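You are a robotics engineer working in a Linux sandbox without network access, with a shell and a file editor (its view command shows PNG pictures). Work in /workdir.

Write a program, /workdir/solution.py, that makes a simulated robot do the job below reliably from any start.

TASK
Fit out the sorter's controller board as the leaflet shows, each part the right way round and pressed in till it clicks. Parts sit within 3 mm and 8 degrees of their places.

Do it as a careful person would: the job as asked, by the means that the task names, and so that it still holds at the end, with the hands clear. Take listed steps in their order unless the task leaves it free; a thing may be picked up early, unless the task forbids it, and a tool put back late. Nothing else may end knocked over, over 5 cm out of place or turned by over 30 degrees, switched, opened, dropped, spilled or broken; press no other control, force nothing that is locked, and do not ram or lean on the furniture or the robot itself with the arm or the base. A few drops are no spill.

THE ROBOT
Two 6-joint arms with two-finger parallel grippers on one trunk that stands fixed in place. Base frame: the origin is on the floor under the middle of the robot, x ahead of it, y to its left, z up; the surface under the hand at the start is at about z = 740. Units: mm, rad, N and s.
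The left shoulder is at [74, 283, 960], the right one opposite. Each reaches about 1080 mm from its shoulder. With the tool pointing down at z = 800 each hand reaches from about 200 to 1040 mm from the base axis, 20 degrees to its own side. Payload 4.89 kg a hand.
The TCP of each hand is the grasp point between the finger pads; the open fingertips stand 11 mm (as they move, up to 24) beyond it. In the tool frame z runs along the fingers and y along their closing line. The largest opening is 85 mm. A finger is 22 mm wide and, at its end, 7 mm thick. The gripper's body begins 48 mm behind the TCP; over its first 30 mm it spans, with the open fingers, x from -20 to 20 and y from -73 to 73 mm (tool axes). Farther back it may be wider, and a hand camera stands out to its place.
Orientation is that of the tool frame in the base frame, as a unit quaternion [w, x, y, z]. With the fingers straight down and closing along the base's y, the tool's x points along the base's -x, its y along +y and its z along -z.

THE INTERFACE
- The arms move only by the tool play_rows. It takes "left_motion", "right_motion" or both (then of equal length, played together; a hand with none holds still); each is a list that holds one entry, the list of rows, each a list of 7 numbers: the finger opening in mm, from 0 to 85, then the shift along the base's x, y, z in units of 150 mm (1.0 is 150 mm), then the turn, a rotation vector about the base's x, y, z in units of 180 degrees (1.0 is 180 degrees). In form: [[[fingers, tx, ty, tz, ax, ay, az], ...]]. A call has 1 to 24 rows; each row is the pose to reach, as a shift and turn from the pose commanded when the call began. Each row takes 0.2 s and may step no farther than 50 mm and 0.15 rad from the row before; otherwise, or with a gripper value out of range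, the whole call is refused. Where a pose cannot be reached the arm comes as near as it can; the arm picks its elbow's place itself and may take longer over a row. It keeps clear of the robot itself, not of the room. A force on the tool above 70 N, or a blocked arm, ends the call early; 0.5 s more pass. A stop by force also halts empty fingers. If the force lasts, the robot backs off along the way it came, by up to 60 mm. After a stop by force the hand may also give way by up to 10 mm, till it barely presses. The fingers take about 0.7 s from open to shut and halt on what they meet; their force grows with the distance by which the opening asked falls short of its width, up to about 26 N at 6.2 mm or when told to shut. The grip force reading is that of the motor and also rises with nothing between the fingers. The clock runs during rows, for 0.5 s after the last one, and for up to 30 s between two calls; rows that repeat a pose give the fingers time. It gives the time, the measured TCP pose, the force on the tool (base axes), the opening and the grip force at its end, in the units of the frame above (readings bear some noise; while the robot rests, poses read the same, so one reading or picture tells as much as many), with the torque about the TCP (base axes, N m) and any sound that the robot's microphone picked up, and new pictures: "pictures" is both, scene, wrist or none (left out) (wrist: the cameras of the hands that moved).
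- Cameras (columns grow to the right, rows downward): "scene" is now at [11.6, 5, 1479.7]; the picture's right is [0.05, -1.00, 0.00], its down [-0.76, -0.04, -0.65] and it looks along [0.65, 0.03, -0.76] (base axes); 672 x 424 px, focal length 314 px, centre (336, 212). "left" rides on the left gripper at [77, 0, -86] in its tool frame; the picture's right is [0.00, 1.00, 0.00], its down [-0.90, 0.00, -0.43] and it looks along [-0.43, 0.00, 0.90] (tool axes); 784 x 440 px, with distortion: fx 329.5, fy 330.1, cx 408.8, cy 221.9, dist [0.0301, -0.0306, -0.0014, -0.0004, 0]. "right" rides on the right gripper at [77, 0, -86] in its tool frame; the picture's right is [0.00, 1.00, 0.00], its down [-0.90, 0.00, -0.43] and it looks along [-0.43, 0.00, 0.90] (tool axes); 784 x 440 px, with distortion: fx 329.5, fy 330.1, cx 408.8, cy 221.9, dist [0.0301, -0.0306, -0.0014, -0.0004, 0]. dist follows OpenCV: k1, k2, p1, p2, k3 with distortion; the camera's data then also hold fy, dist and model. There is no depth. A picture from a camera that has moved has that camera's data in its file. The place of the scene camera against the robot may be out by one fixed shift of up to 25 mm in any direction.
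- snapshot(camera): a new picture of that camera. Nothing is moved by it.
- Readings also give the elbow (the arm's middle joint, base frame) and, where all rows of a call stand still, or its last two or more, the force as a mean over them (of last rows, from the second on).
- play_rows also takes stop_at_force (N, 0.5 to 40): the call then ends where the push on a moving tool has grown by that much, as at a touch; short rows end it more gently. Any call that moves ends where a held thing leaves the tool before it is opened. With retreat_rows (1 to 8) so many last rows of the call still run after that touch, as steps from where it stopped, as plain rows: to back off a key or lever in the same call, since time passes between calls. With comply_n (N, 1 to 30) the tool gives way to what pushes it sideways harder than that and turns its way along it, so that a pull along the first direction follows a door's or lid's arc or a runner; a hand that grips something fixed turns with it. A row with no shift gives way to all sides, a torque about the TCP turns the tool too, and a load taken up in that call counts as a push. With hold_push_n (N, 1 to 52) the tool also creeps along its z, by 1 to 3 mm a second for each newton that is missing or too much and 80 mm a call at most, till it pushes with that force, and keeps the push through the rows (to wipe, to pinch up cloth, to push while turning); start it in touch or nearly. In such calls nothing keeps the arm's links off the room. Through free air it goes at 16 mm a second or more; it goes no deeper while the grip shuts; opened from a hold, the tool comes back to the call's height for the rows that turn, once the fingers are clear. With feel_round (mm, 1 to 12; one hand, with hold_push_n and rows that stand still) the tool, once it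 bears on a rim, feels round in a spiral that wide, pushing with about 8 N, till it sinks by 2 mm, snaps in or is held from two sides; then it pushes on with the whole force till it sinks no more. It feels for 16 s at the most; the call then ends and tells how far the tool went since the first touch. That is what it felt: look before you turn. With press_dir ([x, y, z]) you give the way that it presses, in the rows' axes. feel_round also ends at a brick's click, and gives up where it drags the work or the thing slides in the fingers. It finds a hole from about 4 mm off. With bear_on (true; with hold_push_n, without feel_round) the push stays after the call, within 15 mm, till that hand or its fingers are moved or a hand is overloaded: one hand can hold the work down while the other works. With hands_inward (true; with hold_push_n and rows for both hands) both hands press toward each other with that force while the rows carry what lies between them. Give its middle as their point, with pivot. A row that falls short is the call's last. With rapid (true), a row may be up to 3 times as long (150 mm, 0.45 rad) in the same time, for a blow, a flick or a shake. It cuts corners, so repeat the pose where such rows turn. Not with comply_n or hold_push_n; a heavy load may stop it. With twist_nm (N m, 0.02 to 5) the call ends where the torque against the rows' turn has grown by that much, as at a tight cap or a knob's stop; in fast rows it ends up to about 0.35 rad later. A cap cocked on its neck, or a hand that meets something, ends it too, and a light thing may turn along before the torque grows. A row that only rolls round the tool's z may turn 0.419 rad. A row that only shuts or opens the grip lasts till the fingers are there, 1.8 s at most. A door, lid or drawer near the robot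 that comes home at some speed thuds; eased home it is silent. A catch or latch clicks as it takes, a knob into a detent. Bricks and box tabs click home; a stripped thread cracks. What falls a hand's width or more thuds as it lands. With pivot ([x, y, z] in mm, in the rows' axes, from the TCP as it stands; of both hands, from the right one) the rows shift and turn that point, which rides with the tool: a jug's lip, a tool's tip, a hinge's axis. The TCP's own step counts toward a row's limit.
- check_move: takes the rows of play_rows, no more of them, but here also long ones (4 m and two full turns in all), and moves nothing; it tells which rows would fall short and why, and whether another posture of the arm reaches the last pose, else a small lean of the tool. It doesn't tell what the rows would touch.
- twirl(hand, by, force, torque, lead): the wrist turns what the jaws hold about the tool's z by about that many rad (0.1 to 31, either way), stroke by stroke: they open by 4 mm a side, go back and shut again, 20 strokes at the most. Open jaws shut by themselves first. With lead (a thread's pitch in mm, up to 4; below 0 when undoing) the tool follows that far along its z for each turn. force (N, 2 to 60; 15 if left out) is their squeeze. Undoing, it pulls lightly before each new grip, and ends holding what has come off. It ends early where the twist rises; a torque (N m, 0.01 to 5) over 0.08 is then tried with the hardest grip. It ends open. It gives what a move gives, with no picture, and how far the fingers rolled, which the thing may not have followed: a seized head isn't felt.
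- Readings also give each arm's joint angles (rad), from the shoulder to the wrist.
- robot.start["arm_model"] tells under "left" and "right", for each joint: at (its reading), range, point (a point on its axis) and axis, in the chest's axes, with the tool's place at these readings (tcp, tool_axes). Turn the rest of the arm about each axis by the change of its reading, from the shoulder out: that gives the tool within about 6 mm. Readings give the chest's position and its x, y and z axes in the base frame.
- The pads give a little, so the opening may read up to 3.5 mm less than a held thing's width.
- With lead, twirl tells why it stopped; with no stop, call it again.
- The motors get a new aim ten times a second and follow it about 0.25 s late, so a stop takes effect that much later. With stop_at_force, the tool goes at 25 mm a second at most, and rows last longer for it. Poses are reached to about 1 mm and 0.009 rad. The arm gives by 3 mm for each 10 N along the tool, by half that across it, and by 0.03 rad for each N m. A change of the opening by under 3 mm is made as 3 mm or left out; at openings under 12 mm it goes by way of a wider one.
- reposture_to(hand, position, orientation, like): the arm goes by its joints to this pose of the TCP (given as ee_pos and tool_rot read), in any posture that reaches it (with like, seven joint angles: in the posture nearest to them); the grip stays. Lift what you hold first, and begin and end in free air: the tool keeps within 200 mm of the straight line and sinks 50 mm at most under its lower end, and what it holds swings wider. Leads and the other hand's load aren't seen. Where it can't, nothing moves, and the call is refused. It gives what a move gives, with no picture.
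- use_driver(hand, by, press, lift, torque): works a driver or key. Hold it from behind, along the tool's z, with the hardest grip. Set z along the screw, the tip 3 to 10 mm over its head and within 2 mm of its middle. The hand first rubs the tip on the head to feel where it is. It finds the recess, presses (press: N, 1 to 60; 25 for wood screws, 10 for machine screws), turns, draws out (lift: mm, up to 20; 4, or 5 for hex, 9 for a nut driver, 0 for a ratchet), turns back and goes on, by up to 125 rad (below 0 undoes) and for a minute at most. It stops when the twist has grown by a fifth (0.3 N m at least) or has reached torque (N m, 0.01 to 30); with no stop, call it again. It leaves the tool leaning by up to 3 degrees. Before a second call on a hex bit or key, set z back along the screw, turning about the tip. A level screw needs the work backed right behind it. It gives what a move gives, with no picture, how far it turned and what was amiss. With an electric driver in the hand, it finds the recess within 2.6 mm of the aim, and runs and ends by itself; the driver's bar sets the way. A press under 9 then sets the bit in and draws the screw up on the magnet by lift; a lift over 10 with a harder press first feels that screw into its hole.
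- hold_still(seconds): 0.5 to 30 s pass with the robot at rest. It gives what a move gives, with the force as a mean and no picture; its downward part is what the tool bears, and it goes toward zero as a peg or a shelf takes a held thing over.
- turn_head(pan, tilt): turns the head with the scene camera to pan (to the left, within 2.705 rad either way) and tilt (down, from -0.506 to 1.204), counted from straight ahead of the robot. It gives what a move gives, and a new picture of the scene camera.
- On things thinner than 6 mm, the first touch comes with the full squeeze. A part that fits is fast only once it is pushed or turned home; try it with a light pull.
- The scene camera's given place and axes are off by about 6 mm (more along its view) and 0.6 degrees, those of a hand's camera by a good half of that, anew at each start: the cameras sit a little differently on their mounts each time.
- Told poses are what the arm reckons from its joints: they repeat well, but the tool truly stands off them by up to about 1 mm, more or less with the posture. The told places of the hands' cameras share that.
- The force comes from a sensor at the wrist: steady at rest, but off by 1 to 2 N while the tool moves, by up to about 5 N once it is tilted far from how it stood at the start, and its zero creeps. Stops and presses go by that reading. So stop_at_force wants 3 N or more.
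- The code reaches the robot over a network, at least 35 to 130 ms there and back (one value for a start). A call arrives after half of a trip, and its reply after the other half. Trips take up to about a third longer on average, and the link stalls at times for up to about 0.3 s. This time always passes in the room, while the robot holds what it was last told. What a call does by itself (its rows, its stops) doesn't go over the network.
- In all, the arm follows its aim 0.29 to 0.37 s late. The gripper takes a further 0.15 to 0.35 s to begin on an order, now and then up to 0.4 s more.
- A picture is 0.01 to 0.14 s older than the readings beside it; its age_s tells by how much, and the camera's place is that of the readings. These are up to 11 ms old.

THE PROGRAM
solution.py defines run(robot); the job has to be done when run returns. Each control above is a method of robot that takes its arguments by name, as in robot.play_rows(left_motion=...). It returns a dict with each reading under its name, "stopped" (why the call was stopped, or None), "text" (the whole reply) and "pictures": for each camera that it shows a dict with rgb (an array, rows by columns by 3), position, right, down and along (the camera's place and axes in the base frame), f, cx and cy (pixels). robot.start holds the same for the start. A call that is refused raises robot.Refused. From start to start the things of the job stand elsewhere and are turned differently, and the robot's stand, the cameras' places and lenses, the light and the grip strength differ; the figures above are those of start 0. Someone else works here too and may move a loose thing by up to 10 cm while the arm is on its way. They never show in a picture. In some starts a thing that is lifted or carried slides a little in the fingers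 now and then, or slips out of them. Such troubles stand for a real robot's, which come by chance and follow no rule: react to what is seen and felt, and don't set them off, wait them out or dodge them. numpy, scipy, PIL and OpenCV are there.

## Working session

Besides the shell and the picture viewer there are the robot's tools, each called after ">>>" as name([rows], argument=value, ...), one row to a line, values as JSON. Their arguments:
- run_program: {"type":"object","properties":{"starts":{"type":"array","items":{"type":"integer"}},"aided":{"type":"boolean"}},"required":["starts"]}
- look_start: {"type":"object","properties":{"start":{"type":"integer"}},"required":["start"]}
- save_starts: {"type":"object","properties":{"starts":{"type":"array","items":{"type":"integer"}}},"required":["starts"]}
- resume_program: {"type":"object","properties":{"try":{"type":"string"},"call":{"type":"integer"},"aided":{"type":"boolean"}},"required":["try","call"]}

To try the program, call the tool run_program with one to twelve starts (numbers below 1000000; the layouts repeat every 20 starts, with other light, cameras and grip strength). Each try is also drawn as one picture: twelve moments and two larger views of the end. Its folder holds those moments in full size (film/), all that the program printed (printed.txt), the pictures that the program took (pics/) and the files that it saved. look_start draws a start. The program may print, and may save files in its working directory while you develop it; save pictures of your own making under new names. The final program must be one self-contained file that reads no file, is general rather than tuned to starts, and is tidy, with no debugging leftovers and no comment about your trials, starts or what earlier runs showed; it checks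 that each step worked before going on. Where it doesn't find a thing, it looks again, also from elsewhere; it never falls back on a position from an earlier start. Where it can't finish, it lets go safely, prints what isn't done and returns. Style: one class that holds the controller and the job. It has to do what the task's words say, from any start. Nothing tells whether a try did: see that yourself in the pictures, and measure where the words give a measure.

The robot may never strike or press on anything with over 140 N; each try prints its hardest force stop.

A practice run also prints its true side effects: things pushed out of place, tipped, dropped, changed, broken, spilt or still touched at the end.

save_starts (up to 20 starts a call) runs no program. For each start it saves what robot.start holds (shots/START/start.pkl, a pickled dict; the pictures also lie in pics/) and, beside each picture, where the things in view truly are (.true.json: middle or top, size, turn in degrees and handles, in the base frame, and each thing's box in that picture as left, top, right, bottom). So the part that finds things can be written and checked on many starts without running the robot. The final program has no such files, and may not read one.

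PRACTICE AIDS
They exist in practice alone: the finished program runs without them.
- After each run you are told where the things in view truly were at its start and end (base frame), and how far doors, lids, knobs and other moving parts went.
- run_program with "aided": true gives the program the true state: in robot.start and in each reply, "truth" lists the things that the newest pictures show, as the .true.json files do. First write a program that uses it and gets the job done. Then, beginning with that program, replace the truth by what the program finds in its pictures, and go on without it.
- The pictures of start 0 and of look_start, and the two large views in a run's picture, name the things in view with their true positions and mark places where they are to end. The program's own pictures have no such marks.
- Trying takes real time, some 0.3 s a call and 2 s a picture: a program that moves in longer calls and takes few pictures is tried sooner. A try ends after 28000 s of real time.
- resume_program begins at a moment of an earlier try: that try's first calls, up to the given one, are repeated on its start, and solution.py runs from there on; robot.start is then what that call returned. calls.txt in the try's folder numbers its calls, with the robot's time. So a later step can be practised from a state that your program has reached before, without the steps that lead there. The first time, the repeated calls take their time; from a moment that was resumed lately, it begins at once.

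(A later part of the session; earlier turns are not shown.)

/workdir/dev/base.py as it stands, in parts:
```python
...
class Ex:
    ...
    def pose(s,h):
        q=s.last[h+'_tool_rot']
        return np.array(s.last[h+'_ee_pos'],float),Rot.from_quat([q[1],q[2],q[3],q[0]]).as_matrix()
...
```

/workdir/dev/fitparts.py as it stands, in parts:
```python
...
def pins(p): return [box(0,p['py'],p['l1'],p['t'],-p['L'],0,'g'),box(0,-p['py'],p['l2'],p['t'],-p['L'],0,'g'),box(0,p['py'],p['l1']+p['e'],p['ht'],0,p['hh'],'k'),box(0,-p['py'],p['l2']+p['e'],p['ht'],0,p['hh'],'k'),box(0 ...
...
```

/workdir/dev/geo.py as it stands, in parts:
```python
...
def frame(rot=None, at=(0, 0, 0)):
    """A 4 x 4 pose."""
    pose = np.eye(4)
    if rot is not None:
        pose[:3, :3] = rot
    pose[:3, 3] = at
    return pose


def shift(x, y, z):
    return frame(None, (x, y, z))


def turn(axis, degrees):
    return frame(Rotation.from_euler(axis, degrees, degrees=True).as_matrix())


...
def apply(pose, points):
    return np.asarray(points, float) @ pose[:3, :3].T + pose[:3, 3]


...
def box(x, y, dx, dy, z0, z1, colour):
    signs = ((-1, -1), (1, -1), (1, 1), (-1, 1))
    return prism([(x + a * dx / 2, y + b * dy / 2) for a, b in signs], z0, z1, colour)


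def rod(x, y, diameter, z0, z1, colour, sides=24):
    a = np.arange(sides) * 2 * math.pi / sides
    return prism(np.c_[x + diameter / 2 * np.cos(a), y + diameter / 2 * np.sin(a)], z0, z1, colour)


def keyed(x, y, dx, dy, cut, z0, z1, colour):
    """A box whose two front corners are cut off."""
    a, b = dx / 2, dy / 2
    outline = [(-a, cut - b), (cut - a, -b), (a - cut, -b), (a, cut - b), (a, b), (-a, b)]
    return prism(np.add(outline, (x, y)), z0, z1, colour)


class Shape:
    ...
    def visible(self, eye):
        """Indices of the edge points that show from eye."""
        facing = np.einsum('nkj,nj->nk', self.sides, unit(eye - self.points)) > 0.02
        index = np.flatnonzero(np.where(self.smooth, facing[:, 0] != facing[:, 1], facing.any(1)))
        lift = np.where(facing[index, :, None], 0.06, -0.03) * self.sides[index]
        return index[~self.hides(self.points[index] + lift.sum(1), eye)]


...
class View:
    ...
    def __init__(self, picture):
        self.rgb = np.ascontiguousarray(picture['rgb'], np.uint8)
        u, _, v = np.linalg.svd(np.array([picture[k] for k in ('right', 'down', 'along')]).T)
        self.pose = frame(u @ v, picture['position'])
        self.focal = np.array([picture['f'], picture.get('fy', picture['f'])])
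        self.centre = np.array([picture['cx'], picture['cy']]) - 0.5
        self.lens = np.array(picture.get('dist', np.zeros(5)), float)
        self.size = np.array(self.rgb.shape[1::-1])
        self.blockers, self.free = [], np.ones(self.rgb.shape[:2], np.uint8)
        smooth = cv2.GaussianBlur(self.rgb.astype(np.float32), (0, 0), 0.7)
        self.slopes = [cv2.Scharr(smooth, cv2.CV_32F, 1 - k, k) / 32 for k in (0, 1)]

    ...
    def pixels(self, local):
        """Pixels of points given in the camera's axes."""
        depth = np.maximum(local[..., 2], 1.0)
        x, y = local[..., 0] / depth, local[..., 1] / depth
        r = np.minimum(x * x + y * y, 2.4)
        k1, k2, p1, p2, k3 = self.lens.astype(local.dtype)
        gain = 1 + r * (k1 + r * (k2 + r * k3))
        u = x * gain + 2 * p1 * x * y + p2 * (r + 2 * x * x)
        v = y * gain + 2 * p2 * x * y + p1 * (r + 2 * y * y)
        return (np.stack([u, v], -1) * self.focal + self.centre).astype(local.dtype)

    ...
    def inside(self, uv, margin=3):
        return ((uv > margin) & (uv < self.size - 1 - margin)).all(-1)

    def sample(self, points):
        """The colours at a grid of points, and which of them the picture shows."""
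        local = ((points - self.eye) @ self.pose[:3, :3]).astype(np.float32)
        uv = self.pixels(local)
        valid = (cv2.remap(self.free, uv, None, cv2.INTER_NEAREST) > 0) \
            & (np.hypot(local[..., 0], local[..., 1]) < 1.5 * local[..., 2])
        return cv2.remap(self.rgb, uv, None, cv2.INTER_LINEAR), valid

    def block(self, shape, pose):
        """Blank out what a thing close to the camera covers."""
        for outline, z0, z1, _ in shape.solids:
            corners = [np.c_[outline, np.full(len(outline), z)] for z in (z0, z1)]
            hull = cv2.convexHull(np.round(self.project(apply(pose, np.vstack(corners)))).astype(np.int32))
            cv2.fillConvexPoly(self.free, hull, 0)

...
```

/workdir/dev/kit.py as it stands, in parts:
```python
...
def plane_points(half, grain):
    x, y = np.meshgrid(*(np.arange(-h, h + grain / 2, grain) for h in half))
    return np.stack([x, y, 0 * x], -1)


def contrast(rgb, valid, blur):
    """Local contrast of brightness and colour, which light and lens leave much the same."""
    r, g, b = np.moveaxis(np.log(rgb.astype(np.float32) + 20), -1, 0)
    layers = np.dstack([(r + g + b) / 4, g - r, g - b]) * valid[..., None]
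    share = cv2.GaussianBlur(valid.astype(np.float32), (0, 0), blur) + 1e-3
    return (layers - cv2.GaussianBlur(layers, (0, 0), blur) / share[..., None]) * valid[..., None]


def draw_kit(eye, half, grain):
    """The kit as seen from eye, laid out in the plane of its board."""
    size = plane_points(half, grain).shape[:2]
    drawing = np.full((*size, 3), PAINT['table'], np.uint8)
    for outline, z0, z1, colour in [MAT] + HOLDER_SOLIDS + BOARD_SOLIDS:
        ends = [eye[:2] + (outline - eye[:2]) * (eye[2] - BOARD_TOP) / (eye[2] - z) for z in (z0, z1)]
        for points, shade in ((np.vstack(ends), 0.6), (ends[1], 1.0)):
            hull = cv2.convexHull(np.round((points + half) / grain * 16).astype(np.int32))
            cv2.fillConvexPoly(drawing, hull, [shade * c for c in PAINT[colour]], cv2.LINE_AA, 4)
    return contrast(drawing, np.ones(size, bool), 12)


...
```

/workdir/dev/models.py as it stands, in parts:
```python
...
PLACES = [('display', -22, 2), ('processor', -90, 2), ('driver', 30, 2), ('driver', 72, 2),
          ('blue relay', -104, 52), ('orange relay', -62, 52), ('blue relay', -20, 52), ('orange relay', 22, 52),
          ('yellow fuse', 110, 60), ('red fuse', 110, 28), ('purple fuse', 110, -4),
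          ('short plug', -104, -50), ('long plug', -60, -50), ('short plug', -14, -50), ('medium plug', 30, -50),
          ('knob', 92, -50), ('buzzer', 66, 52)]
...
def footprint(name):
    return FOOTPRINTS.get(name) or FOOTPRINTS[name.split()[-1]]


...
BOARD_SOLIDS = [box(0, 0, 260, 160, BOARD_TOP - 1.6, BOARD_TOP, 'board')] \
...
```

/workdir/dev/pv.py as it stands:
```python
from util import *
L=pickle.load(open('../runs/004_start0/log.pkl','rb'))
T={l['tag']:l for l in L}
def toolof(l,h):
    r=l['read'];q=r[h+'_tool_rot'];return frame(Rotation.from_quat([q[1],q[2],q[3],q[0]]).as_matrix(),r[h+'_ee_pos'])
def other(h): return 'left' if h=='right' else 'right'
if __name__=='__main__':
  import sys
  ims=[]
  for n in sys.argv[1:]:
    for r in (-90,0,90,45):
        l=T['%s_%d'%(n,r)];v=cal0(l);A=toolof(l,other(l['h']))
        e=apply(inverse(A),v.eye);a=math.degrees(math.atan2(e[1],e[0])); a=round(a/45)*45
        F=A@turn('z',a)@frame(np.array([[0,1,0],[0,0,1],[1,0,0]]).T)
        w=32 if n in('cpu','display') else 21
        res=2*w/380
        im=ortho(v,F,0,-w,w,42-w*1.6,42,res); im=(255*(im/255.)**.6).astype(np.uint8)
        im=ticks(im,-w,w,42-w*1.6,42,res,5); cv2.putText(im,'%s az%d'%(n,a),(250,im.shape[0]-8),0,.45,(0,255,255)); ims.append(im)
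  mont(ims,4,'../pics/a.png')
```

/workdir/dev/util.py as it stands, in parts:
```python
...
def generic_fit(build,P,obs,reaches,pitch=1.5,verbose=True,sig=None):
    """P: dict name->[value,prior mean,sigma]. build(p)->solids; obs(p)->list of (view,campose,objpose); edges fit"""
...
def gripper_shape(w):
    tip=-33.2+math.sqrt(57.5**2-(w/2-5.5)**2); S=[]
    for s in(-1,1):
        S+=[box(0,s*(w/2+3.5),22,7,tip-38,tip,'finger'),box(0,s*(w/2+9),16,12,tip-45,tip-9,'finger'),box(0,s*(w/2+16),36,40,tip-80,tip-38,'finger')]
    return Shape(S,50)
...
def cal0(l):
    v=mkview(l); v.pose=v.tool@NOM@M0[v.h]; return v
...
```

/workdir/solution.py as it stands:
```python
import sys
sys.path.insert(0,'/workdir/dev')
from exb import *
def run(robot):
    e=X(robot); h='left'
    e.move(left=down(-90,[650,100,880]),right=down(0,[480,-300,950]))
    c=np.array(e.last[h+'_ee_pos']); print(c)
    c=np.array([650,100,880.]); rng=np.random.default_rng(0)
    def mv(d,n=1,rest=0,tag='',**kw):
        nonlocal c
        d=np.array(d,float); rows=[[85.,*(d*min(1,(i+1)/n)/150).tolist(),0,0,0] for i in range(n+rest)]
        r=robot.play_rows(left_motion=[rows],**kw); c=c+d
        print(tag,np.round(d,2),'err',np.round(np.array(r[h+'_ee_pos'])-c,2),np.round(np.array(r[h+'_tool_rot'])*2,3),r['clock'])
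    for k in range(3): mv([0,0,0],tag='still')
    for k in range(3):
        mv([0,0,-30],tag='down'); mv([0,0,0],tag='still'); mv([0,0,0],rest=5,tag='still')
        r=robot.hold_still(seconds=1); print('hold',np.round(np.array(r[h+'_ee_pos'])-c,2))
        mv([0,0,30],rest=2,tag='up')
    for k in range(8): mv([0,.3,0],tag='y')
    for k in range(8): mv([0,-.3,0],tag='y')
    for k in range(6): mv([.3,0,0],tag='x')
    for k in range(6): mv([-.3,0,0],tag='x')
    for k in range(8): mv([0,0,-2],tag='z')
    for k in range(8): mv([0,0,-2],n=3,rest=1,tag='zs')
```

View /workdir/pics/a.png

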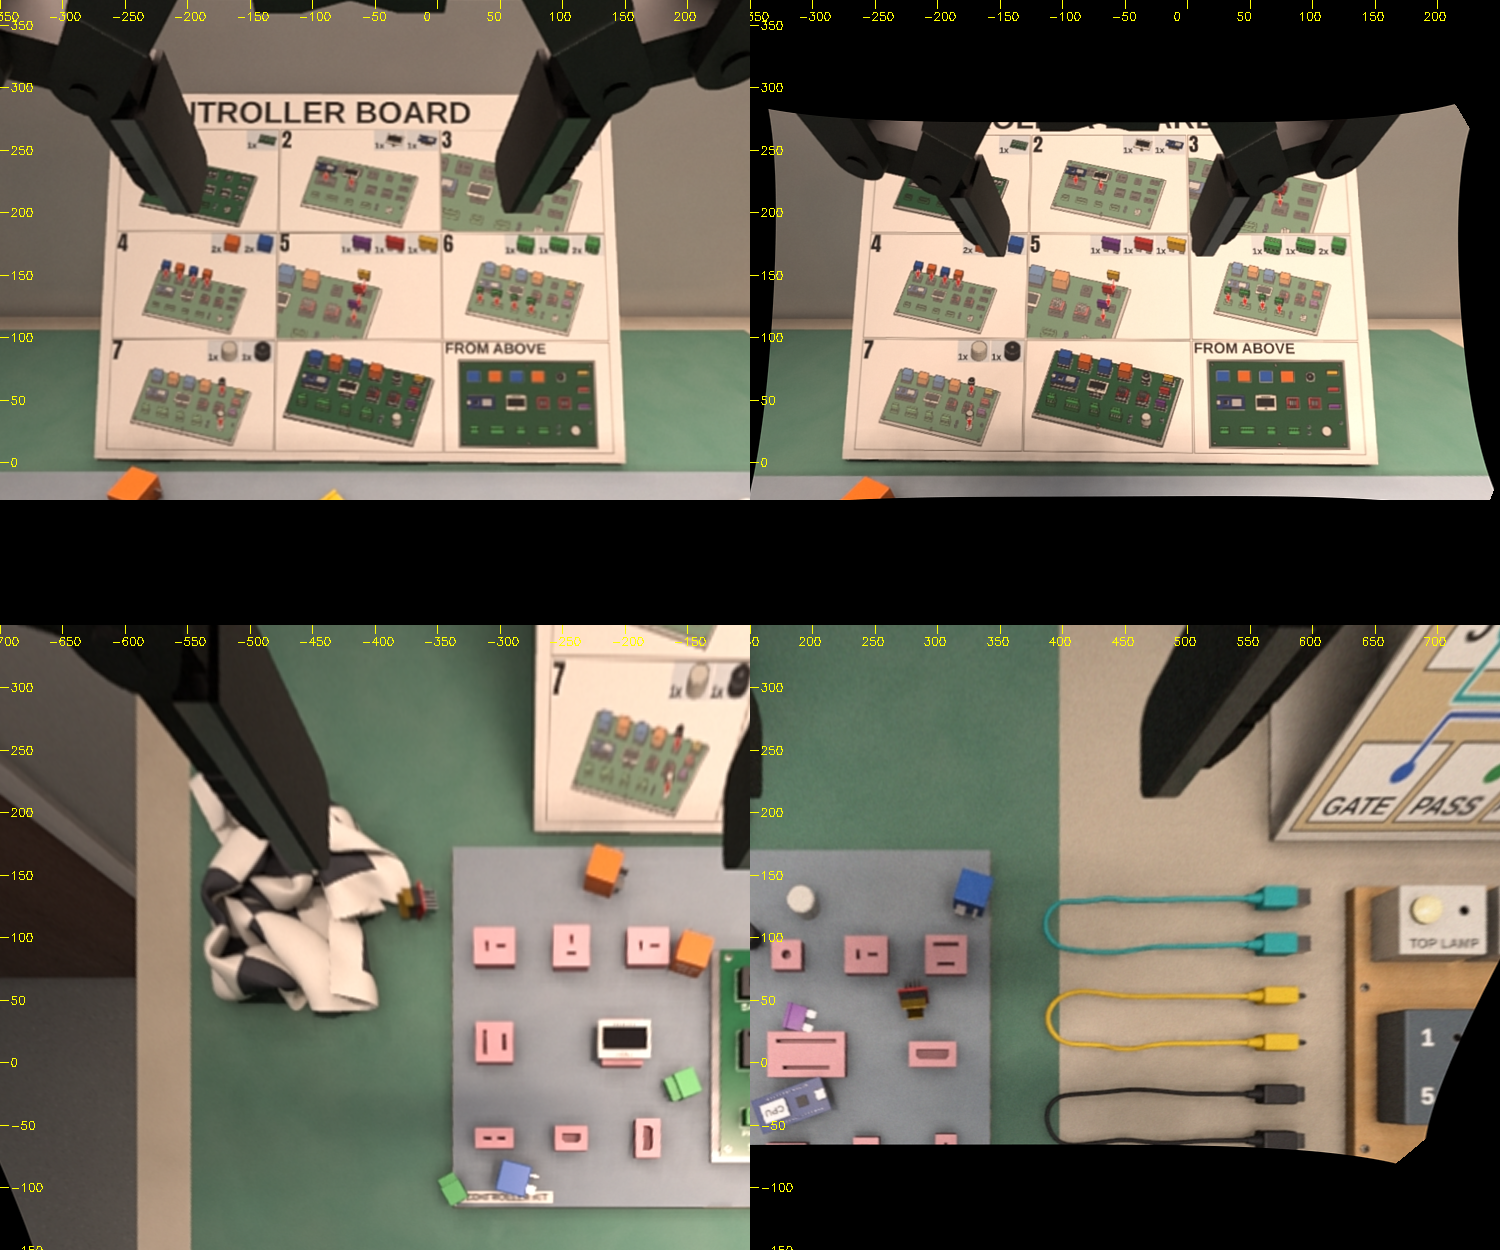

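```bash
cd /workdir/dev; python - <<'E'
from pv import *
K=pickle.load(open('K0.pkl','rb'))['left']
L3=pickle.load(open('../runs/003_start0/log.pkl','rb'))
V=[cal0(l) for l in L3[:10] if l['h']!='scene']
def plane(y,lean): return K@shift(0,y,-8)@turn('x',90-lean)
best=[]
from kit import plane_points
grid=plane_points((200,130),1.5)+(-60,150,0)
for v in V: v.block(gripper_shape(85),v.tool)
for y in np.arange(178,196,2):
  for lean in np.arange(24,40,1):
    ims=[]
    for v in V[:10]:
        rgb,ok=v.sample(apply(plane(y,lean),grid)); g=rgb.mean(2).astype(np.float32); ims.append((g-cv2.GaussianBlur(g,(0,0),3))*cv2.erode(ok.astype(np.uint8),np.ones((9,9))))
    best.append((float((sum(ims)**2).sum()/sum((i**2).sum() for i in ims)),y,lean))
best.sort(reverse=True); print(best[:4])
from models import *
B=pickle.load(open('K0.pkl','rb'))['right']; V=[cal0(l) for l in L[8:16]]; C=[v.pose.copy() for v in V]
for v in V: v.blockers=[(gripper_shape(85),v.tool)]
def build(p):
    S=[s for s in BOARD_SOLIDS if not(s[3]=='steel' or (s[3]=='hole' and len(s[0])==6))]
    S+=[keyed(x,y+p['oy'],footprint(n)[0]-p['ow'],p['od'],p['cut'],21.5,21.72,'hole') for n,x,y in PLACES if 'plug' in n]
    S+=[rod(92+p['sx'],-50+p['sy'],p['sd'],21.6,p['st'],'steel',12),box(p['mx'],p['my'],p['mw'],p['md'],-8,0,'mat')]+[rod(p[f'cx{i}'],p[f'cy{i}'],p['cd'],12.6,p['ct'],'navy',12) for i in range(3)]
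    return S
Q={k:[v,1.5] for k,v in dict(oy=0,ow=4.5,od=8.5,cut=2.7,sx=0,sy=0,sd=6,st=31.6,mx=2,my=27,mw=682,md=287,cd=6,ct=18.6,cx0=55.5,cy0=-41.5,cx1=55.5,cy1=-53,cx2=115,cy2=-34).items()}
for r in([4,3,3,2],[2,2,1.5,1.5]):
    p,s=generic_fit(build,Q,lambda p:[(v,c,B) for v,c in zip(V,C)],r,pitch=1,verbose=False)
    for k in p:Q[k][0]=p[k]
print({k:round(float(v),2) for k,v in p.items()})
E
```

```text
[(7.002882957458496, np.int64(178), np.int64(30)), (6.549115180969238, np.int64(180), np.int64(29)), (6.108085632324219, np.int64(180), np.int64(30)), (6.090586185455322, np.int64(182), np.int64(29))]
{'oy': 0.04, 'ow': 4.31, 'od': 8.03, 'cut': 2.58, 'sx': 0.1, 'sy': 0.09, 'sd': 5.86, 'st': 30.59, 'mx': 3.07, 'my': 24.97, 'mw': 683.34, 'md': 287.38, 'cd': 5.4, 'ct': 18.24, 'cx0': 56.59, 'cy0': -41.48, 'cx1': 56.5, 'cy1': -53.43, 'cx2': 116.12, 'cy2': -34.27}
```

```bash
mkdir -p /workdir/src; cd /workdir/src; cat > a_geo.py <<'E'
"""Fits out the sorter's controller board.

The hand cameras are calibrated on the board itself. Each part is then found by fitting its
model to the pictures, picked up, passed to the other hand if it lies on its side, measured
once more in the fingers and pressed into its socket till it clicks.

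Lengths are in mm. The kit's frame has its origin on the mat under the board's middle, x to
the right and y away from the reader. A part's frame has its origin where it meets its socket.
"""
import functools
import itertools
import math
from types import SimpleNamespace

import cv2
import numpy as np
from scipy.optimize import least_squares
from scipy.spatial.transform import Rotation


# ---------------------------------------------------------------- poses

def frame(rot=None, at=(0, 0, 0)):
    """A 4 x 4 pose."""
    pose = np.eye(4)
    if rot is not None:
        pose[:3, :3] = rot
    pose[:3, 3] = at
    return pose


def shift(x, y, z):
    return frame(None, (x, y, z))


def turn(axis, degrees):
    i, j = {'x': (1, 2), 'y': (2, 0), 'z': (0, 1)}[axis]
    pose, c, s = np.eye(4), math.cos(math.radians(degrees)), math.sin(math.radians(degrees))
    pose[[i, i, j, j], [i, j, i, j]] = c, -s, s, c
    return pose


def inverse(pose):
    return frame(pose[:3, :3].T, -pose[:3, :3].T @ pose[:3, 3])


def apply(pose, points):
    return np.asarray(points, float) @ pose[:3, :3].T + pose[:3, 3]


def nudge(steps):
    """The pose for a step of three shifts and a rotation vector, or the poses for many."""
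    steps = np.asarray(steps, float)
    poses = np.tile(np.eye(4), (*steps.shape[:-1], 1, 1))
    poses[..., :3, :3] = Rotation.from_rotvec(steps[..., 3:]).as_matrix()
    poses[..., :3, 3] = steps[..., :3]
    return poses


def step_of(pose):
    return np.r_[pose[:3, 3], Rotation.from_matrix(pose[:3, :3]).as_rotvec()]


def unit(v):
    return v / (np.linalg.norm(v, axis=-1, keepdims=True) + 1e-12)


def apart(a, b):
    """How many millimetres and degrees lie between two poses."""
    step = step_of(inverse(a) @ b)
    return np.linalg.norm(step[:3]), math.degrees(np.linalg.norm(step[3:]))


def swing(a, b):
    """The rotation vector that takes direction a to direction b by the shortest way."""
    normal = np.cross(a, b)
    return unit(normal) * math.atan2(np.linalg.norm(normal), np.dot(a, b))


# ---------------------------------------------------------------- solids

def prism(outline, z0, z1, colour):
    return np.array(outline, float), z0, z1, colour


def box(x, y, dx, dy, z0, z1, colour=None):
    signs = ((-1, -1), (1, -1), (1, 1), (-1, 1))
    return prism([(x + a * dx / 2, y + b * dy / 2) for a, b in signs], z0, z1, colour)


def rod(x, y, diameter, z0, z1, colour=None, sides=12):
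    a = np.arange(sides) * 2 * math.pi / sides
    return prism(np.c_[x + diameter / 2 * np.cos(a), y + diameter / 2 * np.sin(a)], z0, z1, colour)


def keyed(x, y, dx, dy, cut, z0, z1, colour):
    """A box whose two front corners are cut off."""
    a, b = dx / 2, dy / 2
    outline = [(-a, cut - b), (cut - a, -b), (a - cut, -b), (a, cut - b), (a, b), (-a, b)]
    return prism(np.add(outline, (x, y)), z0, z1, colour)


def corners_of(solid):
    outline, z0, z1, _ = solid
    return np.vstack([np.c_[outline, np.full(len(outline), z)] for z in (z0, z1)])


def make_shape(solids, pitch):
    """A union of upright convex prisms, with points along its edges at about that pitch."""
    normals, offsets, first, ends, faces, smooth = [], [], [], [], [], []
    for solid in solids:
        low, high = np.split(corners_of(solid), 2)
        n, base = len(low), len(normals)
        first.append(base)
        for i in range(n):
            j = (i + 1) % n
            normals.append(unit(np.cross(low[j] - low[i], (0, 0, 1.0))))
            offsets.append(normals[-1] @ low[i])
            ends += [(high[i], high[j]), (low[i], low[j]), (low[j], high[j])]
            faces += [(base + i, base + n + 1), (base + i, base + n), (base + i, base + j)]
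            smooth += [False, False, n > 8]
        normals += [(0, 0, -1.0), (0, 0, 1.0)]
        offsets += [-solid[1], solid[2]]
    ends = np.array(ends)
    low, high = ends.min((0, 1)), ends.max((0, 1))
    shape = SimpleNamespace(solids=solids, normals=np.array(normals), offsets=np.array(offsets), first=first,
                            corners=ends[:, 0], low=low, high=high, middle=(low + high) / 2)
    span = ends[:, 1] - ends[:, 0]
    length = np.linalg.norm(span, axis=1)
    count = np.where(length < 0.3, 0, np.maximum(1, np.round(length / pitch))).astype(int)
    edge = np.repeat(np.arange(len(count)), count)
    along = np.concatenate([(np.arange(n) + 0.5) / n for n in count if n])
    points, sides = ends[edge, 0] + along[:, None] * span[edge], shape.normals[np.array(faces)[edge]]
    bare = (distance(shape, points + 0.04 * sides[:, 0] - 0.1 * sides[:, 1]) > 0) \
        | (distance(shape, points + 0.04 * sides[:, 1] - 0.1 * sides[:, 0]) > 0)
    edge = edge[bare]
    shape.points, shape.sides, shape.tangents = points[bare], sides[bare], unit(span[edge])
    shape.lengths, shape.smooth = length[edge] / count[edge], np.array(smooth)[edge]
    return shape


def distance(shape, points):
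    """About how far points lie outside a shape; negative inside."""
    heights = points @ shape.normals.T - shape.offsets
    return np.maximum.reduceat(heights, shape.first, axis=-1).min(-1)


def cast(shape, starts, ends):
    """How far (0 to 1) along each segment a shape is met; inf where it isn't."""
    a = (np.atleast_2d(starts) @ shape.normals.T - shape.offsets).astype(np.float32)
    b = (np.atleast_2d(ends) @ shape.normals.T - shape.offsets).astype(np.float32)
    with np.errstate(divide='ignore', invalid='ignore'):
        t = a / (a - b)
    enter = np.maximum.reduceat(np.where(a > 0, np.where(b > 0, np.float32(2), t), np.float32(0)), shape.first, axis=1)
    leave = np.minimum.reduceat(np.where(b > 0, t, np.float32(1)), shape.first, axis=1)
    return np.where(enter < np.minimum(leave, 1), enter, np.inf).min(1)


def visible(shape, eye):
    """Indices of the shape's edge points that show from eye."""
    facing = np.einsum('nkj,nj->nk', shape.sides, unit(eye - shape.points)) > 0.02
    index = np.flatnonzero(np.where(shape.smooth, facing[:, 0] != facing[:, 1], facing.any(1)))
    lift = np.where(facing[index, :, None], 0.06, -0.03) * shape.sides[index]
    return index[np.isinf(cast(shape, shape.points[index] + lift.sum(1), eye))]


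# ---------------------------------------------------------------- pictures

def make_view(picture):
    """A picture with its lens, its camera's pose (right, down, along) and the things known to be in the way."""
    u, _, v = np.linalg.svd(np.array([picture[k] for k in ('right', 'down', 'along')], float).T)
    rgb = np.ascontiguousarray(picture['rgb'], np.uint8)
    return SimpleNamespace(rgb=rgb, free=np.ones(rgb.shape[:2], np.uint8), pose=frame(u @ v, picture['position']),
                           focal=np.array([picture['f'], picture.get('fy', picture['f'])]),
                           centre=np.array([picture['cx'], picture['cy']]) - 0.5,
                           lens=np.array(picture.get('dist', np.zeros(5)), float), blockers=[], slopes=None)


def pixels(view, local):
    """Pixels of points given in the camera's axes."""
    depth = np.maximum(local[..., 2], 1.0)
    x, y = local[..., 0] / depth, local[..., 1] / depth
    r = np.minimum(x * x + y * y, 2.4)
    k1, k2, p1, p2, k3 = view.lens.astype(local.dtype)
    gain = 1 + r * (k1 + r * (k2 + r * k3))
    u = x * gain + 2 * p1 * x * y + p2 * (r + 2 * x * x)
    v = y * gain + 2 * p2 * x * y + p1 * (r + 2 * y * y)
    return (np.stack([u, v], -1) * view.focal + view.centre).astype(local.dtype)


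def project(view, points):
    return pixels(view, apply(inverse(view.pose), points))


def sample(view, points):
    """The colours at a grid of points, and which of the points the picture shows."""
    local = apply(inverse(view.pose), points).astype(np.float32)
    uv = pixels(view, local)
    shown = (cv2.remap(view.free, uv, None, cv2.INTER_NEAREST) > 0) \
        & (np.hypot(local[..., 0], local[..., 1]) < 1.5 * local[..., 2])
    return cv2.remap(view.rgb, uv, None, cv2.INTER_CUBIC, borderMode=cv2.BORDER_REPLICATE), shown


def blank(view, solids, pose):
    """Leave out of a picture all that these solids cover."""
    for solid in solids:
        hull = cv2.convexHull(np.round(project(view, apply(pose, corners_of(solid)))).astype(np.int32))
        cv2.fillConvexPoly(view.free, hull, 0)


def shows(view, points, margin=3):
    """Which points lie within the picture and behind nothing known."""
    uv = project(view, points)
    shown = ((uv > margin) & (uv < np.array(view.rgb.shape[1::-1]) - 1 - margin)).all(-1)
    u, v = np.round(uv[shown]).astype(int).T
    shown[shown] = view.free[v, u] > 0
    for shape, pose in view.blockers:
        back = inverse(pose)
        shown[shown] = np.isinf(cast(shape, apply(back, points[shown]), apply(back, view.pose[:3, 3])))
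    return shown


def find_edges(view, points, tangents, reach):
    """Search across a model's edges for the picture's.

    Gives for each point the pixels that it moves across its edge per millimetre in x, y and z,
    the pixels that it is off, and a weight."""
    if view.slopes is None:
        smooth = cv2.GaussianBlur(view.rgb.astype(np.float32), (0, 0), 0.7)
        view.slopes = [cv2.Scharr(smooth, cv2.CV_32F, 1 - k, k) / 32 for k in (0, 1)]
    uv = project(view, points)
    normal = unit((project(view, points + 0.1 * tangents) - uv)[:, ::-1] * (1, -1))
    lever = np.stack([((project(view, points + 0.01 * axis) - uv) * normal).sum(1) / 0.01 for axis in np.eye(3)], 1)
    offsets = np.arange(-reach - 0.5, reach + 0.6, 0.5)
    grid = (uv[:, None] + offsets[None, :, None] * normal[:, None]).astype(np.float32)
    gx, gy = (cv2.remap(slope, grid, None, cv2.INTER_LINEAR) for slope in view.slopes)
    nx, ny = normal[:, 0, None, None], normal[:, 1, None, None]
    across = np.linalg.norm(gx * nx + gy * ny, axis=2)
    power = np.maximum(across - 0.7 * np.linalg.norm(gy * nx - gx * ny, axis=2), 0)[:, 1:-1]
    left, mid, right = across[:, :-2], across[:, 1:-1], across[:, 2:]
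    power = np.where((mid >= left) & (mid > right), power, 0)
    best = (power / (power + 12) * np.exp(-0.5 * (offsets[1:-1] / (0.6 * reach)) ** 2)).argmax(1)
    left, mid, right, power = (a[np.arange(len(uv)), best] for a in (left, mid, right, power))
    fine = np.clip(0.25 * (left - right) / np.minimum(left - 2 * mid + right, -1e-3), -0.5, 0.5)
    return lever, offsets[best + 1] + fine, np.clip((power - 2) / 8, 0, 1)


def fit_edges(shape, pose, views, reaches, slack):
    """Move a shape till its edges lie on those of the pictures; gives the pose and the share of edges found.

    slack tells how far it is likely to be off, along and about its own axes."""
    first, prior, centred = pose, np.diag(np.array(slack, float) ** -2), shift(*shape.middle)
    for reach in reaches:
        rows = [np.zeros((1, 8))]
        for view in views:
            index = visible(shape, apply(inverse(pose), view.pose[:3, 3]))
            index = index[shows(view, apply(pose, shape.points[index]), reach + 2)]
            if len(index):
                points = shape.points[index]
                lever, gap, weight = find_edges(view, apply(pose, points), shape.tangents[index] @ pose[:3, :3].T, reach)
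                lever = lever @ pose[:3, :3]
                rows.append(np.c_[lever, np.cross(points - shape.middle, lever), gap, weight])
        rows = np.vstack(rows)
        slope, gap, weight = rows[:, :6], rows[:, 6], rows[:, 7]
        moved, step = step_of(inverse(first @ centred) @ pose @ centred), np.zeros(6)
        for width in (1, 0.5, 0.3, 0.3, 0.3):
            trusted = slope.T * (0.3 * weight / (1 + ((gap - slope @ step) / (width * reach)) ** 2) ** 2)
            step = np.linalg.solve(trusted @ slope + prior, trusted @ gap - prior @ moved)
        pose = pose @ centred @ nudge(step) @ inverse(centred)
    return pose, float((weight * np.exp(-0.5 * (gap - slope @ step) ** 2)).mean())
E
cat > b_models.py <<'E'


# ---------------------------------------------------------------- the kit

PIN = 7.0
TABLE, HOLDER_TOP, BOARD_TOP, SOCKET_TOP = -8.0, 10.0, 12.6, 21.6


def relay(colour):
    return [box(0, 0, 23.8, 19.8, 0, 22.9, colour),
            box(-6, 0, 1.2, 6.1, -PIN, 0, 'steel'), box(5, 0, 6.3, 1.2, -PIN, 0, 'steel')]


def fuse(colour):
    return [box(0, 0, 19, 4.4, 0, 12.4, colour), box(0, 0, 20, 6, 12.4, 15, colour)] \
        + [box(x, 0, 5.2, 1.3, -PIN, 0, 'steel') for x in (-5.5, 5.5)]


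def plug(ways):
    width, places = 5.08 * ways, 5.08 * (np.arange(ways) - (ways - 1) / 2)
    return [box(0, -1.5, width, 13, 0, 16, 'green'), keyed(0, 0, width - 1.4, 7, 2.4, -PIN, 0, 'green')] \
        + [box(x, -7.95, 3.3, 0.25, 4, 8.4, 'hole') for x in places] \
        + [rod(x, 1.5, 3.6, 15.9, 16.15, 'steel', 10) for x in places]


def module(colour, width, depth, row, back, front):
    """A small circuit board on a long and a short row of pins."""
    return [box(0, 0, width, depth, 7, 8.6, colour)] \
        + [box(0, y, n + 0.7, 2.8, 0, 7, 'black') for y, n in ((row, back), (-row, front))] \
        + [box(0, y, n, 2.1, -PIN, 0, 'brass') for y, n in ((row, back), (-row, front))]


SOLIDS = {
    'display': module('white', 40, 29, 11, 18, 6) + [box(0, 0, 34, 17, 8.6, 10.5, 'black')],
    'processor': module('navy', 54, 26, 10, 44, 34)
    + [box(11.5, 0, 19, 14.2, 8.6, 11.8, 'steel'), box(-23.5, 0, 7, 8, 8.6, 11.7, 'steel'),
       box(-8.8, 0, 7.8, 7.8, 8.6, 10.1, 'black')],
    'driver': module('red', 22, 20, 7.5, 18, 12) + [box(0, 0, 13.7, 11, 8.6, 11.2, 'steel')]
    + [box(3.1 * i, 0, 1.3, 11, 11.2, 21, 'steel') for i in range(-2, 3)],
    'blue relay': relay('blue'), 'orange relay': relay('orange'),
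    'yellow fuse': fuse('yellow'), 'red fuse': fuse('red'), 'purple fuse': fuse('purple'),
    'short plug': plug(3), 'medium plug': plug(4), 'long plug': plug(5),
    'knob': [rod(0, 0, 20, 0, 16, 'white', 24)],
    'buzzer': [rod(0, 0, 17.6, 0, 13, 'black', 24), rod(0, 0, 5, -PIN, 0, 'brass')],
}
SHAPES = {name: make_shape(solids, 1.0) for name, solids in SOLIDS.items()}

# The leaflet's steps, in their order: each part and where it goes on the board.
PLACES = [('display', -22, 2), ('processor', -90, 2),
          ('driver', 30, 2), ('driver', 72, 2),
          ('blue relay', -104, 52), ('orange relay', -62, 52), ('blue relay', -20, 52), ('orange relay', 22, 52),
          ('yellow fuse', 110, 60), ('red fuse', 110, 28), ('purple fuse', 110, -4),
          ('short plug', -104, -50), ('long plug', -60, -50), ('short plug', -14, -50), ('medium plug', 30, -50),
          ('knob', 92, -50), ('buzzer', 66, 52)]
FOOTPRINTS = {'display': (26, 30), 'processor': (52, 28), 'driver': (25, 23), 'relay': (26, 22), 'fuse': (24, 10),
              'short plug': (19.4, 13), 'medium plug': (24.4, 13), 'long plug': (29.4, 13),
              'knob': (14, 14), 'buzzer': (16, 16)}
HOLDERS = [('relay', -305, 85, 0), ('relay', -245, 85, 90), ('relay', -185, 85, 0), ('driver', -305, 10, 90),
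           ('display', -205, 10, 0), ('fuse', -305, -65, 0), ('short plug', -245, -65, 0),
           ('medium plug', -185, -65, 90), ('buzzer', 185, 85, 0), ('relay', 245, 85, 0), ('driver', 305, 85, 0),
           ('processor', 200, 10, 0), ('long plug', 295, 10, 0), ('fuse', 185, -65, 0),
           ('short plug', 245, -65, 90), ('fuse', 305, -65, 90)]


def footprint(name):
    return FOOTPRINTS.get(name) or FOOTPRINTS[name.split()[-1]]


def slots(name, x, y):
    """The openings in a socket's top: each is its pin with some play."""
    found = []
    for outline, z0, _, _ in SOLIDS[name]:
        if z0 < 0:
            middle, half = (outline.max(0) + outline.min(0)) / 2, np.ptp(outline, axis=0) / 2
            wide = middle + (outline - middle) * (half + 0.65) / half
            found.append(prism(wide + (x, y), SOCKET_TOP - 0.1, SOCKET_TOP + 0.12, 'hole'))
    return found


MAT = box(3, 25, 683, 287, TABLE, 0, 'mat')
PLATE = box(0, 0, 268, 168, 0, BOARD_TOP - 1.6, 'steel')
CAPACITORS = [rod(x, y, 6, BOARD_TOP, 18.5, 'navy') for x, y in ((56.5, -41.5), (56.5, -53.5), (116, -34))]
HOLDER_SOLIDS = [box(x, y, *np.add(footprint(name), 6)[::-1 if turned else 1], 0, HOLDER_TOP, 'pink')
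                 for name, x, y, turned in HOLDERS]
BOARD_SOLIDS = [box(0, 0, 260, 160, BOARD_TOP - 1.6, BOARD_TOP, 'board')] \
    + [box(x, y, *footprint(name), BOARD_TOP, SOCKET_TOP,
           'green' if 'plug' in name else 'steel' if name == 'knob' else 'black') for name, x, y in PLACES] \
    + [rod(x, y, 6, SOCKET_TOP, SOCKET_TOP + 9, 'steel') for name, x, y in PLACES if name == 'knob']
SLOT_SOLIDS = [solid for place in PLACES for solid in slots(*place)]
BOARD = make_shape(BOARD_SOLIDS + SLOT_SOLIDS, 2.0)
LEAFLET = make_shape([box(-62, 20, 430, 40, 0, 310)], 15.0)
LEAFLET_POSE = shift(0, 178, TABLE) @ turn('x', -30)


# ---------------------------------------------------------------- the arms and hands

HANDS = ('left', 'right')
OTHER = {'left': 'right', 'right': 'left'}
SIDE = {'left': 1, 'right': -1}
DOWN = turn('y', 180)
PAD_WIDTH, PAD_THICKNESS, PAD_LENGTH = 22.0, 7.0, 37.5
LONGEST_STRETCH, LARGEST_ROLL = 805.0, 168.0


def tip_depth(gap):
    """How far the fingertips stand beyond the TCP at that opening."""
    return math.sqrt(57.5 ** 2 - (gap / 2 - 5.5) ** 2) - 33.3


def finger_solids(gap):
    tip, solids = tip_depth(gap), []
    for side in (-1, 1):
        solids += [box(0, side * (gap + PAD_THICKNESS) / 2, PAD_WIDTH, PAD_THICKNESS, tip - PAD_LENGTH, tip),
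                   box(0, side * (gap / 2 + 10.5), 16, 7, tip - 45, tip - 9),
                   box(0, side * (gap / 2 + 7.5), 40, 15, tip - 75, tip - PAD_LENGTH),
                   box(0, side * (gap / 2 + 24), 30, 18, tip - 80, tip - 43)]
    return solids


@functools.lru_cache(maxsize=None)
def finger_shape(gap):
    return make_shape(finger_solids(gap), 2.5)


WRIST = make_shape([box(0, 0, 76, 130, -110, -45), box(77, 0, 60, 50, -130, -62), rod(0, 0, 95, -300, -110)], 25.0)


def posture(hand, pose):
    """For a tool pose: how far the arm is stretched, its last joint's angle in degrees, and
    the sine of the angle that keeps its wrist from locking up."""
    axis = pose[:3, 2]
    wrist = pose[:3, 3] - 242.2 * axis - (60, SIDE[hand] * 420, 960)
    heading = math.atan2(wrist[1], wrist[0]) + SIDE[hand] * math.asin(min(1, 134 / math.hypot(*wrist[:2])))
    ahead = np.array([math.cos(heading), math.sin(heading), 0])
    link = np.cross((-ahead[1], ahead[0], 0), axis)
    knuckle = wrist + 100 * unit(link)
    roll = math.atan2(pose[:3, 0] @ np.cross(axis, link), pose[:3, 0] @ link)
    return math.hypot(knuckle @ ahead, knuckle[2]), math.degrees(roll), np.linalg.norm(link)


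def reaches(hand, pose):
    stretch, roll, bend = posture(hand, pose)
    return 250 < stretch < LONGEST_STRETCH and abs(roll) < LARGEST_ROLL and bend > 0.3


def glide(hand, start, end, step):
    """The rows from start to end: a straight line, turning the way that the last joint allows."""
    rolls = [posture(hand, pose)[1] for pose in (start, end)]
    lean = swing(start[:3, 2], end[:3, 2])
    length, degrees = apart(start, end)
    count = max(1, math.ceil(length / step), math.ceil(degrees / 8.2))
    while True:
        track = [start]
        for share in np.arange(1, count) / count:
            pose = frame(Rotation.from_rotvec(share * lean).as_matrix() @ start[:3, :3],
                         start[:3, 3] + share * (end[:3, 3] - start[:3, 3]))
            track.append(pose @ turn('z', rolls[0] + share * (rolls[1] - rolls[0]) - posture(hand, pose)[1]))
        track.append(end)
        widest = max(apart(a, b)[1] for a, b in zip(track, track[1:]))
        if widest < 8.4 or count > 150:
            return track[1:]
        count = max(count + 1, int(count * widest / 8.4))
E
cat > c_kit.py <<'E'


# ---------------------------------------------------------------- finding the kit

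PAINT = {'table': (75, 125, 105), 'mat': (140, 145, 160), 'pink': (215, 170, 180), 'board': (35, 110, 60),
         'black': (45, 45, 48), 'green': (80, 165, 90), 'steel': (190, 190, 190), 'hole': (20, 25, 20)}


def plane_points(half, grain):
    x, y = np.meshgrid(*(np.arange(-h, h + grain / 2, grain) for h in half))
    return np.stack([x, y, 0 * x], -1)


def blurred(image, sigma):
    return cv2.GaussianBlur(image.astype(np.float32), (0, 0), sigma)


def contrast(rgb, shown):
    """Local contrast of brightness and colour, which light and lens leave much the same."""
    r, g, b = np.moveaxis(np.log(rgb.astype(np.float32) + 20), -1, 0)
    layers = np.dstack([(r + g + b) / 4, g - r, g - b]) * shown[..., None]
    return (layers - blurred(layers, 12) / (blurred(shown, 12)[..., None] + 1e-3)) * shown[..., None]


def draw_kit(eye, half, grain):
    """The kit as seen from eye, laid out in the plane of its board."""
    size = plane_points(half, grain).shape[:2]
    drawing = np.full((*size, 3), PAINT['table'], np.uint8)
    for outline, z0, z1, colour in [MAT] + HOLDER_SOLIDS + BOARD.solids:
        ends = [eye[:2] + (outline - eye[:2]) * (eye[2] - BOARD_TOP) / (eye[2] - z) for z in (z0, z1)]
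        for points, shade in ((np.vstack(ends), 0.6), (ends[1], 1.0)):
            hull = cv2.convexHull(np.round((points + half) / grain * 16).astype(np.int32))
            cv2.fillConvexPoly(drawing, hull, [shade * c for c in PAINT[colour]], cv2.LINE_AA, 4)
    return contrast(drawing, np.ones(size, bool))


def match_kit(view, guess, half, play, grain, turns, lifts):
    """Slide a drawing of the kit over the picture; gives the kit's pose and how well it fits."""
    drawing = draw_kit(apply(inverse(guess), view.pose[:3, 3]), half, grain)
    grid = plane_points(np.add(half, play), grain) + (0, 0, BOARD_TOP)
    best = (guess, -1.0)
    for degrees, lift in itertools.product(turns, lifts):
        pose = guess @ shift(0, 0, lift) @ turn('z', degrees)
        seen = contrast(*sample(view, apply(pose, grid)))
        _, score, _, (u, v) = cv2.minMaxLoc(cv2.matchTemplate(seen, drawing, cv2.TM_CCORR_NORMED))
        if score > best[1]:
            best = (pose @ shift(u * grain - play, v * grain - play, 0), score)
    return best


def sight_board(view, guess, play):
    """The kit's pose from one close picture of its board, and the share of its edges found."""
    pose, _ = match_kit(view, guess, (160, 104), play, 2, (-4, -2, 0, 2, 4), range(-24, 25, 8))
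    pose, _ = match_kit(view, pose, (160, 104), 5, 1, (-1, 0, 1), range(-6, 7, 2))
    return fit_edges(BOARD, pose, [view], (4, 3, 3, 2, 2, 1.5), (5, 5, 5, 0.02, 0.02, 0.02))


def solve_mount(sightings, mount):
    """Where a camera truly sits on its hand, and where the kit stands as that arm reckons.

    Each sighting is the tool's pose and the kit's pose in the camera's axes."""
    kit = sightings[0][0] @ mount @ sightings[0][1]
    noise = np.array([0.12, 0.12, 0.2, 0.0015, 0.0015, 0.001])
    slack = np.repeat([6.0, 0.01, 30.0, 0.05], 3)

    def misfit(x):
        errors = [step_of(inverse(tool @ mount @ nudge(x[:6]) @ seen) @ kit @ nudge(x[6:])) for tool, seen in sightings]
        return np.r_[(errors / noise).ravel(), x / slack]

    x = least_squares(misfit, np.zeros(12), x_scale=slack).x
    return mount @ nudge(x[:6]), kit @ nudge(x[6:]), float(np.sqrt(np.mean(misfit(x)[:-12] ** 2)))
E
cat > ../dev/build.py <<'E'
import glob,sys
src=''.join(open(f).read() for f in sorted(glob.glob('/workdir/src/?_*.py')))
open('/workdir/dev/core.py','w').write(src)
if len(sys.argv)>1:
    extra='' if sys.argv[1]=='final' else '\n\n'+open('/workdir/dev/'+sys.argv[1]).read()
    open('/workdir/solution.py','w').write(src+extra)
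E
cd ../dev; python build.py; cat > t3.py <<'E'
from core import *
import pickle,time
L=pickle.load(open('../runs/004_start0/log.pkl','rb')); st=pickle.load(open('../shots/0/start.pkl','rb'))
def tool(r,h):
    q=r[h+'_tool_rot'];return frame(Rotation.from_quat([q[1],q[2],q[3],q[0]]).as_matrix(),r[h+'_ee_pos'])
for l in L[::9]:
    for h in HANDS: print(h,np.round(posture(h,tool(l['read'],h)),2),np.round(np.degrees(l['read'][h+'_joint angles'])[[3,5,6]],1),round(math.sqrt(425**2+392**2+2*425*392*math.cos(l['read'][h+'_joint angles'][3]))))
G=frame(np.array([[0,-1,0],[1,0,0],[0,0,1.]]).T,(666,68,738))@turn('z',1)
for h,ls in(('left',L[:8]),('right',L[8:16])):
    M=inverse(tool(st,h))@make_view(st['pictures'][h]).pose; S=[]
    for l in ls:
        t=time.time(); v=make_view(l['pic']); T=frame(v.pose[:3,:3]@M[:3,:3].T,l['pose'][0]); v.pose=T@M; blank(v,finger_solids(85),T)
        K,q=sight_board(v,G,50); S.append((T,inverse(v.pose)@K)); print(np.round(K[:3,3],1),round(q,2),round(time.time()-t,2))
    for idx in(range(8),(0,1,2,5),(0,1,2,4),(0,1,2),(3,4,5,6,7)):
        m,k,r=solve_mount([S[i] for i in idx],M); print(idx,np.round(m[:3,3],2),np.round(step_of(inverse(M)@m)[3:],4),np.round(k[:3,3],2),np.round(k[2,:2],4),round(r,2))
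E
python t3.py
```

```text
left [577.99 -21.56   1.  ] [90.  90.  21.5] 578
right [391.42  -2.08   1.  ] [122.9  89.8  -2. ] 392
left [384.9    5.85   1.  ] [124.   90.3  -5.8] 385
right [714.54 115.68   0.99] [ 58.1  98.6 115.7] 714
left [ 361.41 -150.99    0.59] [127.6  35.9 150.9] 362
right [343.9  102.07   0.58] [130.3  35.6 102.1] 345
left [ 361.54 -150.85    0.58] [127.6  35.9 151. ] 362
right [342.8  102.5    0.58] [130.6  35.3 102.4] 343
left [ 361.53 -150.98    0.58] [127.6  35.7 151. ] 362
right [343.11 102.53   0.58] [130.4  35.4 102.4] 344
left [ 363.21 -150.86    0.59] [127.5  35.8 150.9] 363
right [342.32 102.41   0.58] [130.6  35.2 102.3] 343
left [ 342.41 -102.51    0.58] [130.6  35.6 102.6] 343
right [ 361.67 -118.17    0.59] [ 127.6   36.2 -118.2] 362
left [ 342.15 -102.37    0.58] [130.7  35.4 102.5] 342
right [ 361.52 -118.03    0.59] [ 127.7   36.1 -118. ] 361
left [ 343.08 -102.05    0.58] [130.5  35.3 102.2] 343
right [ 361.21 -118.19    0.59] [ 127.6   35.9 -118.4] 362
left [ 342.49 -102.53    0.58] [130.6  35.4 102.5] 343
right [ 360.76 -118.04    0.59] [ 127.8   36.3 -118. ] 360
left [ 343.34 -102.08    0.58] [130.5  35.4 102.2] 343
right [ 362.12 -118.06    0.59] [ 127.6   36.3 -117.9] 362
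[649.1  60.6 740. ] 0.86 0.81
[645.8  55.8 740.5] 0.82 0.82
[646.1  65.8 740.9] 0.79 0.88
[646.3  61.7 739. ] 0.83 0.85
[650.3  56.3 742. ] 0.77 0.82
[651.4  60.7 741.5] 0.75 0.83
[651.6  60.6 741.5] 0.76 0.83
[643.3  60.6 739.4] 0.81 0.84
range(0, 8) [ 80.68  -0.2  -93.42] [0.0021 0.0023 0.0005] [645.1   60.82 748.24] [-0.0012  0.    ] 0.55
(0, 1, 2, 5) [ 8.077e+01  2.000e-02 -9.276e+01] [0.0021 0.0014 0.0026] [645.08  60.87 747.59] [-0.0015 -0.0002] 0.5
(0, 1, 2, 4) [ 80.73  -0.38 -93.07] [0.0022 0.0029 0.0003] [645.08  60.82 747.9 ] [-0.0016 -0.0002] 0.52
(0, 1, 2) [ 8.098e+01  5.000e-02 -9.177e+01] [0.0016 0.0013 0.0031] [645.03  60.87 746.71] [-0.0015  0.0001] 0.45
(3, 4, 5, 6, 7) [ 80.82  -0.11 -93.39] [0.0012 0.002  0.0001] [645.12  60.84 748.23] [-0.0008  0.0009] 0.46
[640.8  59.9 751.5] 0.85 0.81
[644.3  64.6 750.5] 0.77 0.84
[644.4  55.5 750.7] 0.8 0.86
[642.6  58.  752.3] 0.81 0.81
[641.1  63.3 749.5] 0.76 0.73
[640.2  60.1 749.9] 0.74 0.74
[640.3  59.8 749.9] 0.76 0.75
[643.6  60.  753.2] 0.8 0.75
range(0, 8) [ 73.76   1.71 -83.69] [-0.0042  0.0017  0.0007] [645.14  60.03 748.26] [-0.0003  0.0011] 0.57
(0, 1, 2, 5) [ 73.79   1.65 -83.4 ] [-0.0042  0.002   0.0004] [645.21  60.04 748.  ] [-0.0001  0.0011] 0.34
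(0, 1, 2, 4) [ 73.83   1.76 -83.33] [-0.0043  0.0016  0.0013] [645.2   60.04 748.01] [-0.0003  0.0014] 0.27
(0, 1, 2) [ 73.84   1.84 -83.11] [-0.0043  0.0013  0.0018] [645.19  60.05 747.78] [-0.0001  0.0014] 0.26
(3, 4, 5, 6, 7) [ 74.04   1.71 -83.6 ] [-0.0052  0.0015  0.0007] [645.02  59.99 748.2 ] [-0.0003  0.0019] 0.57
```

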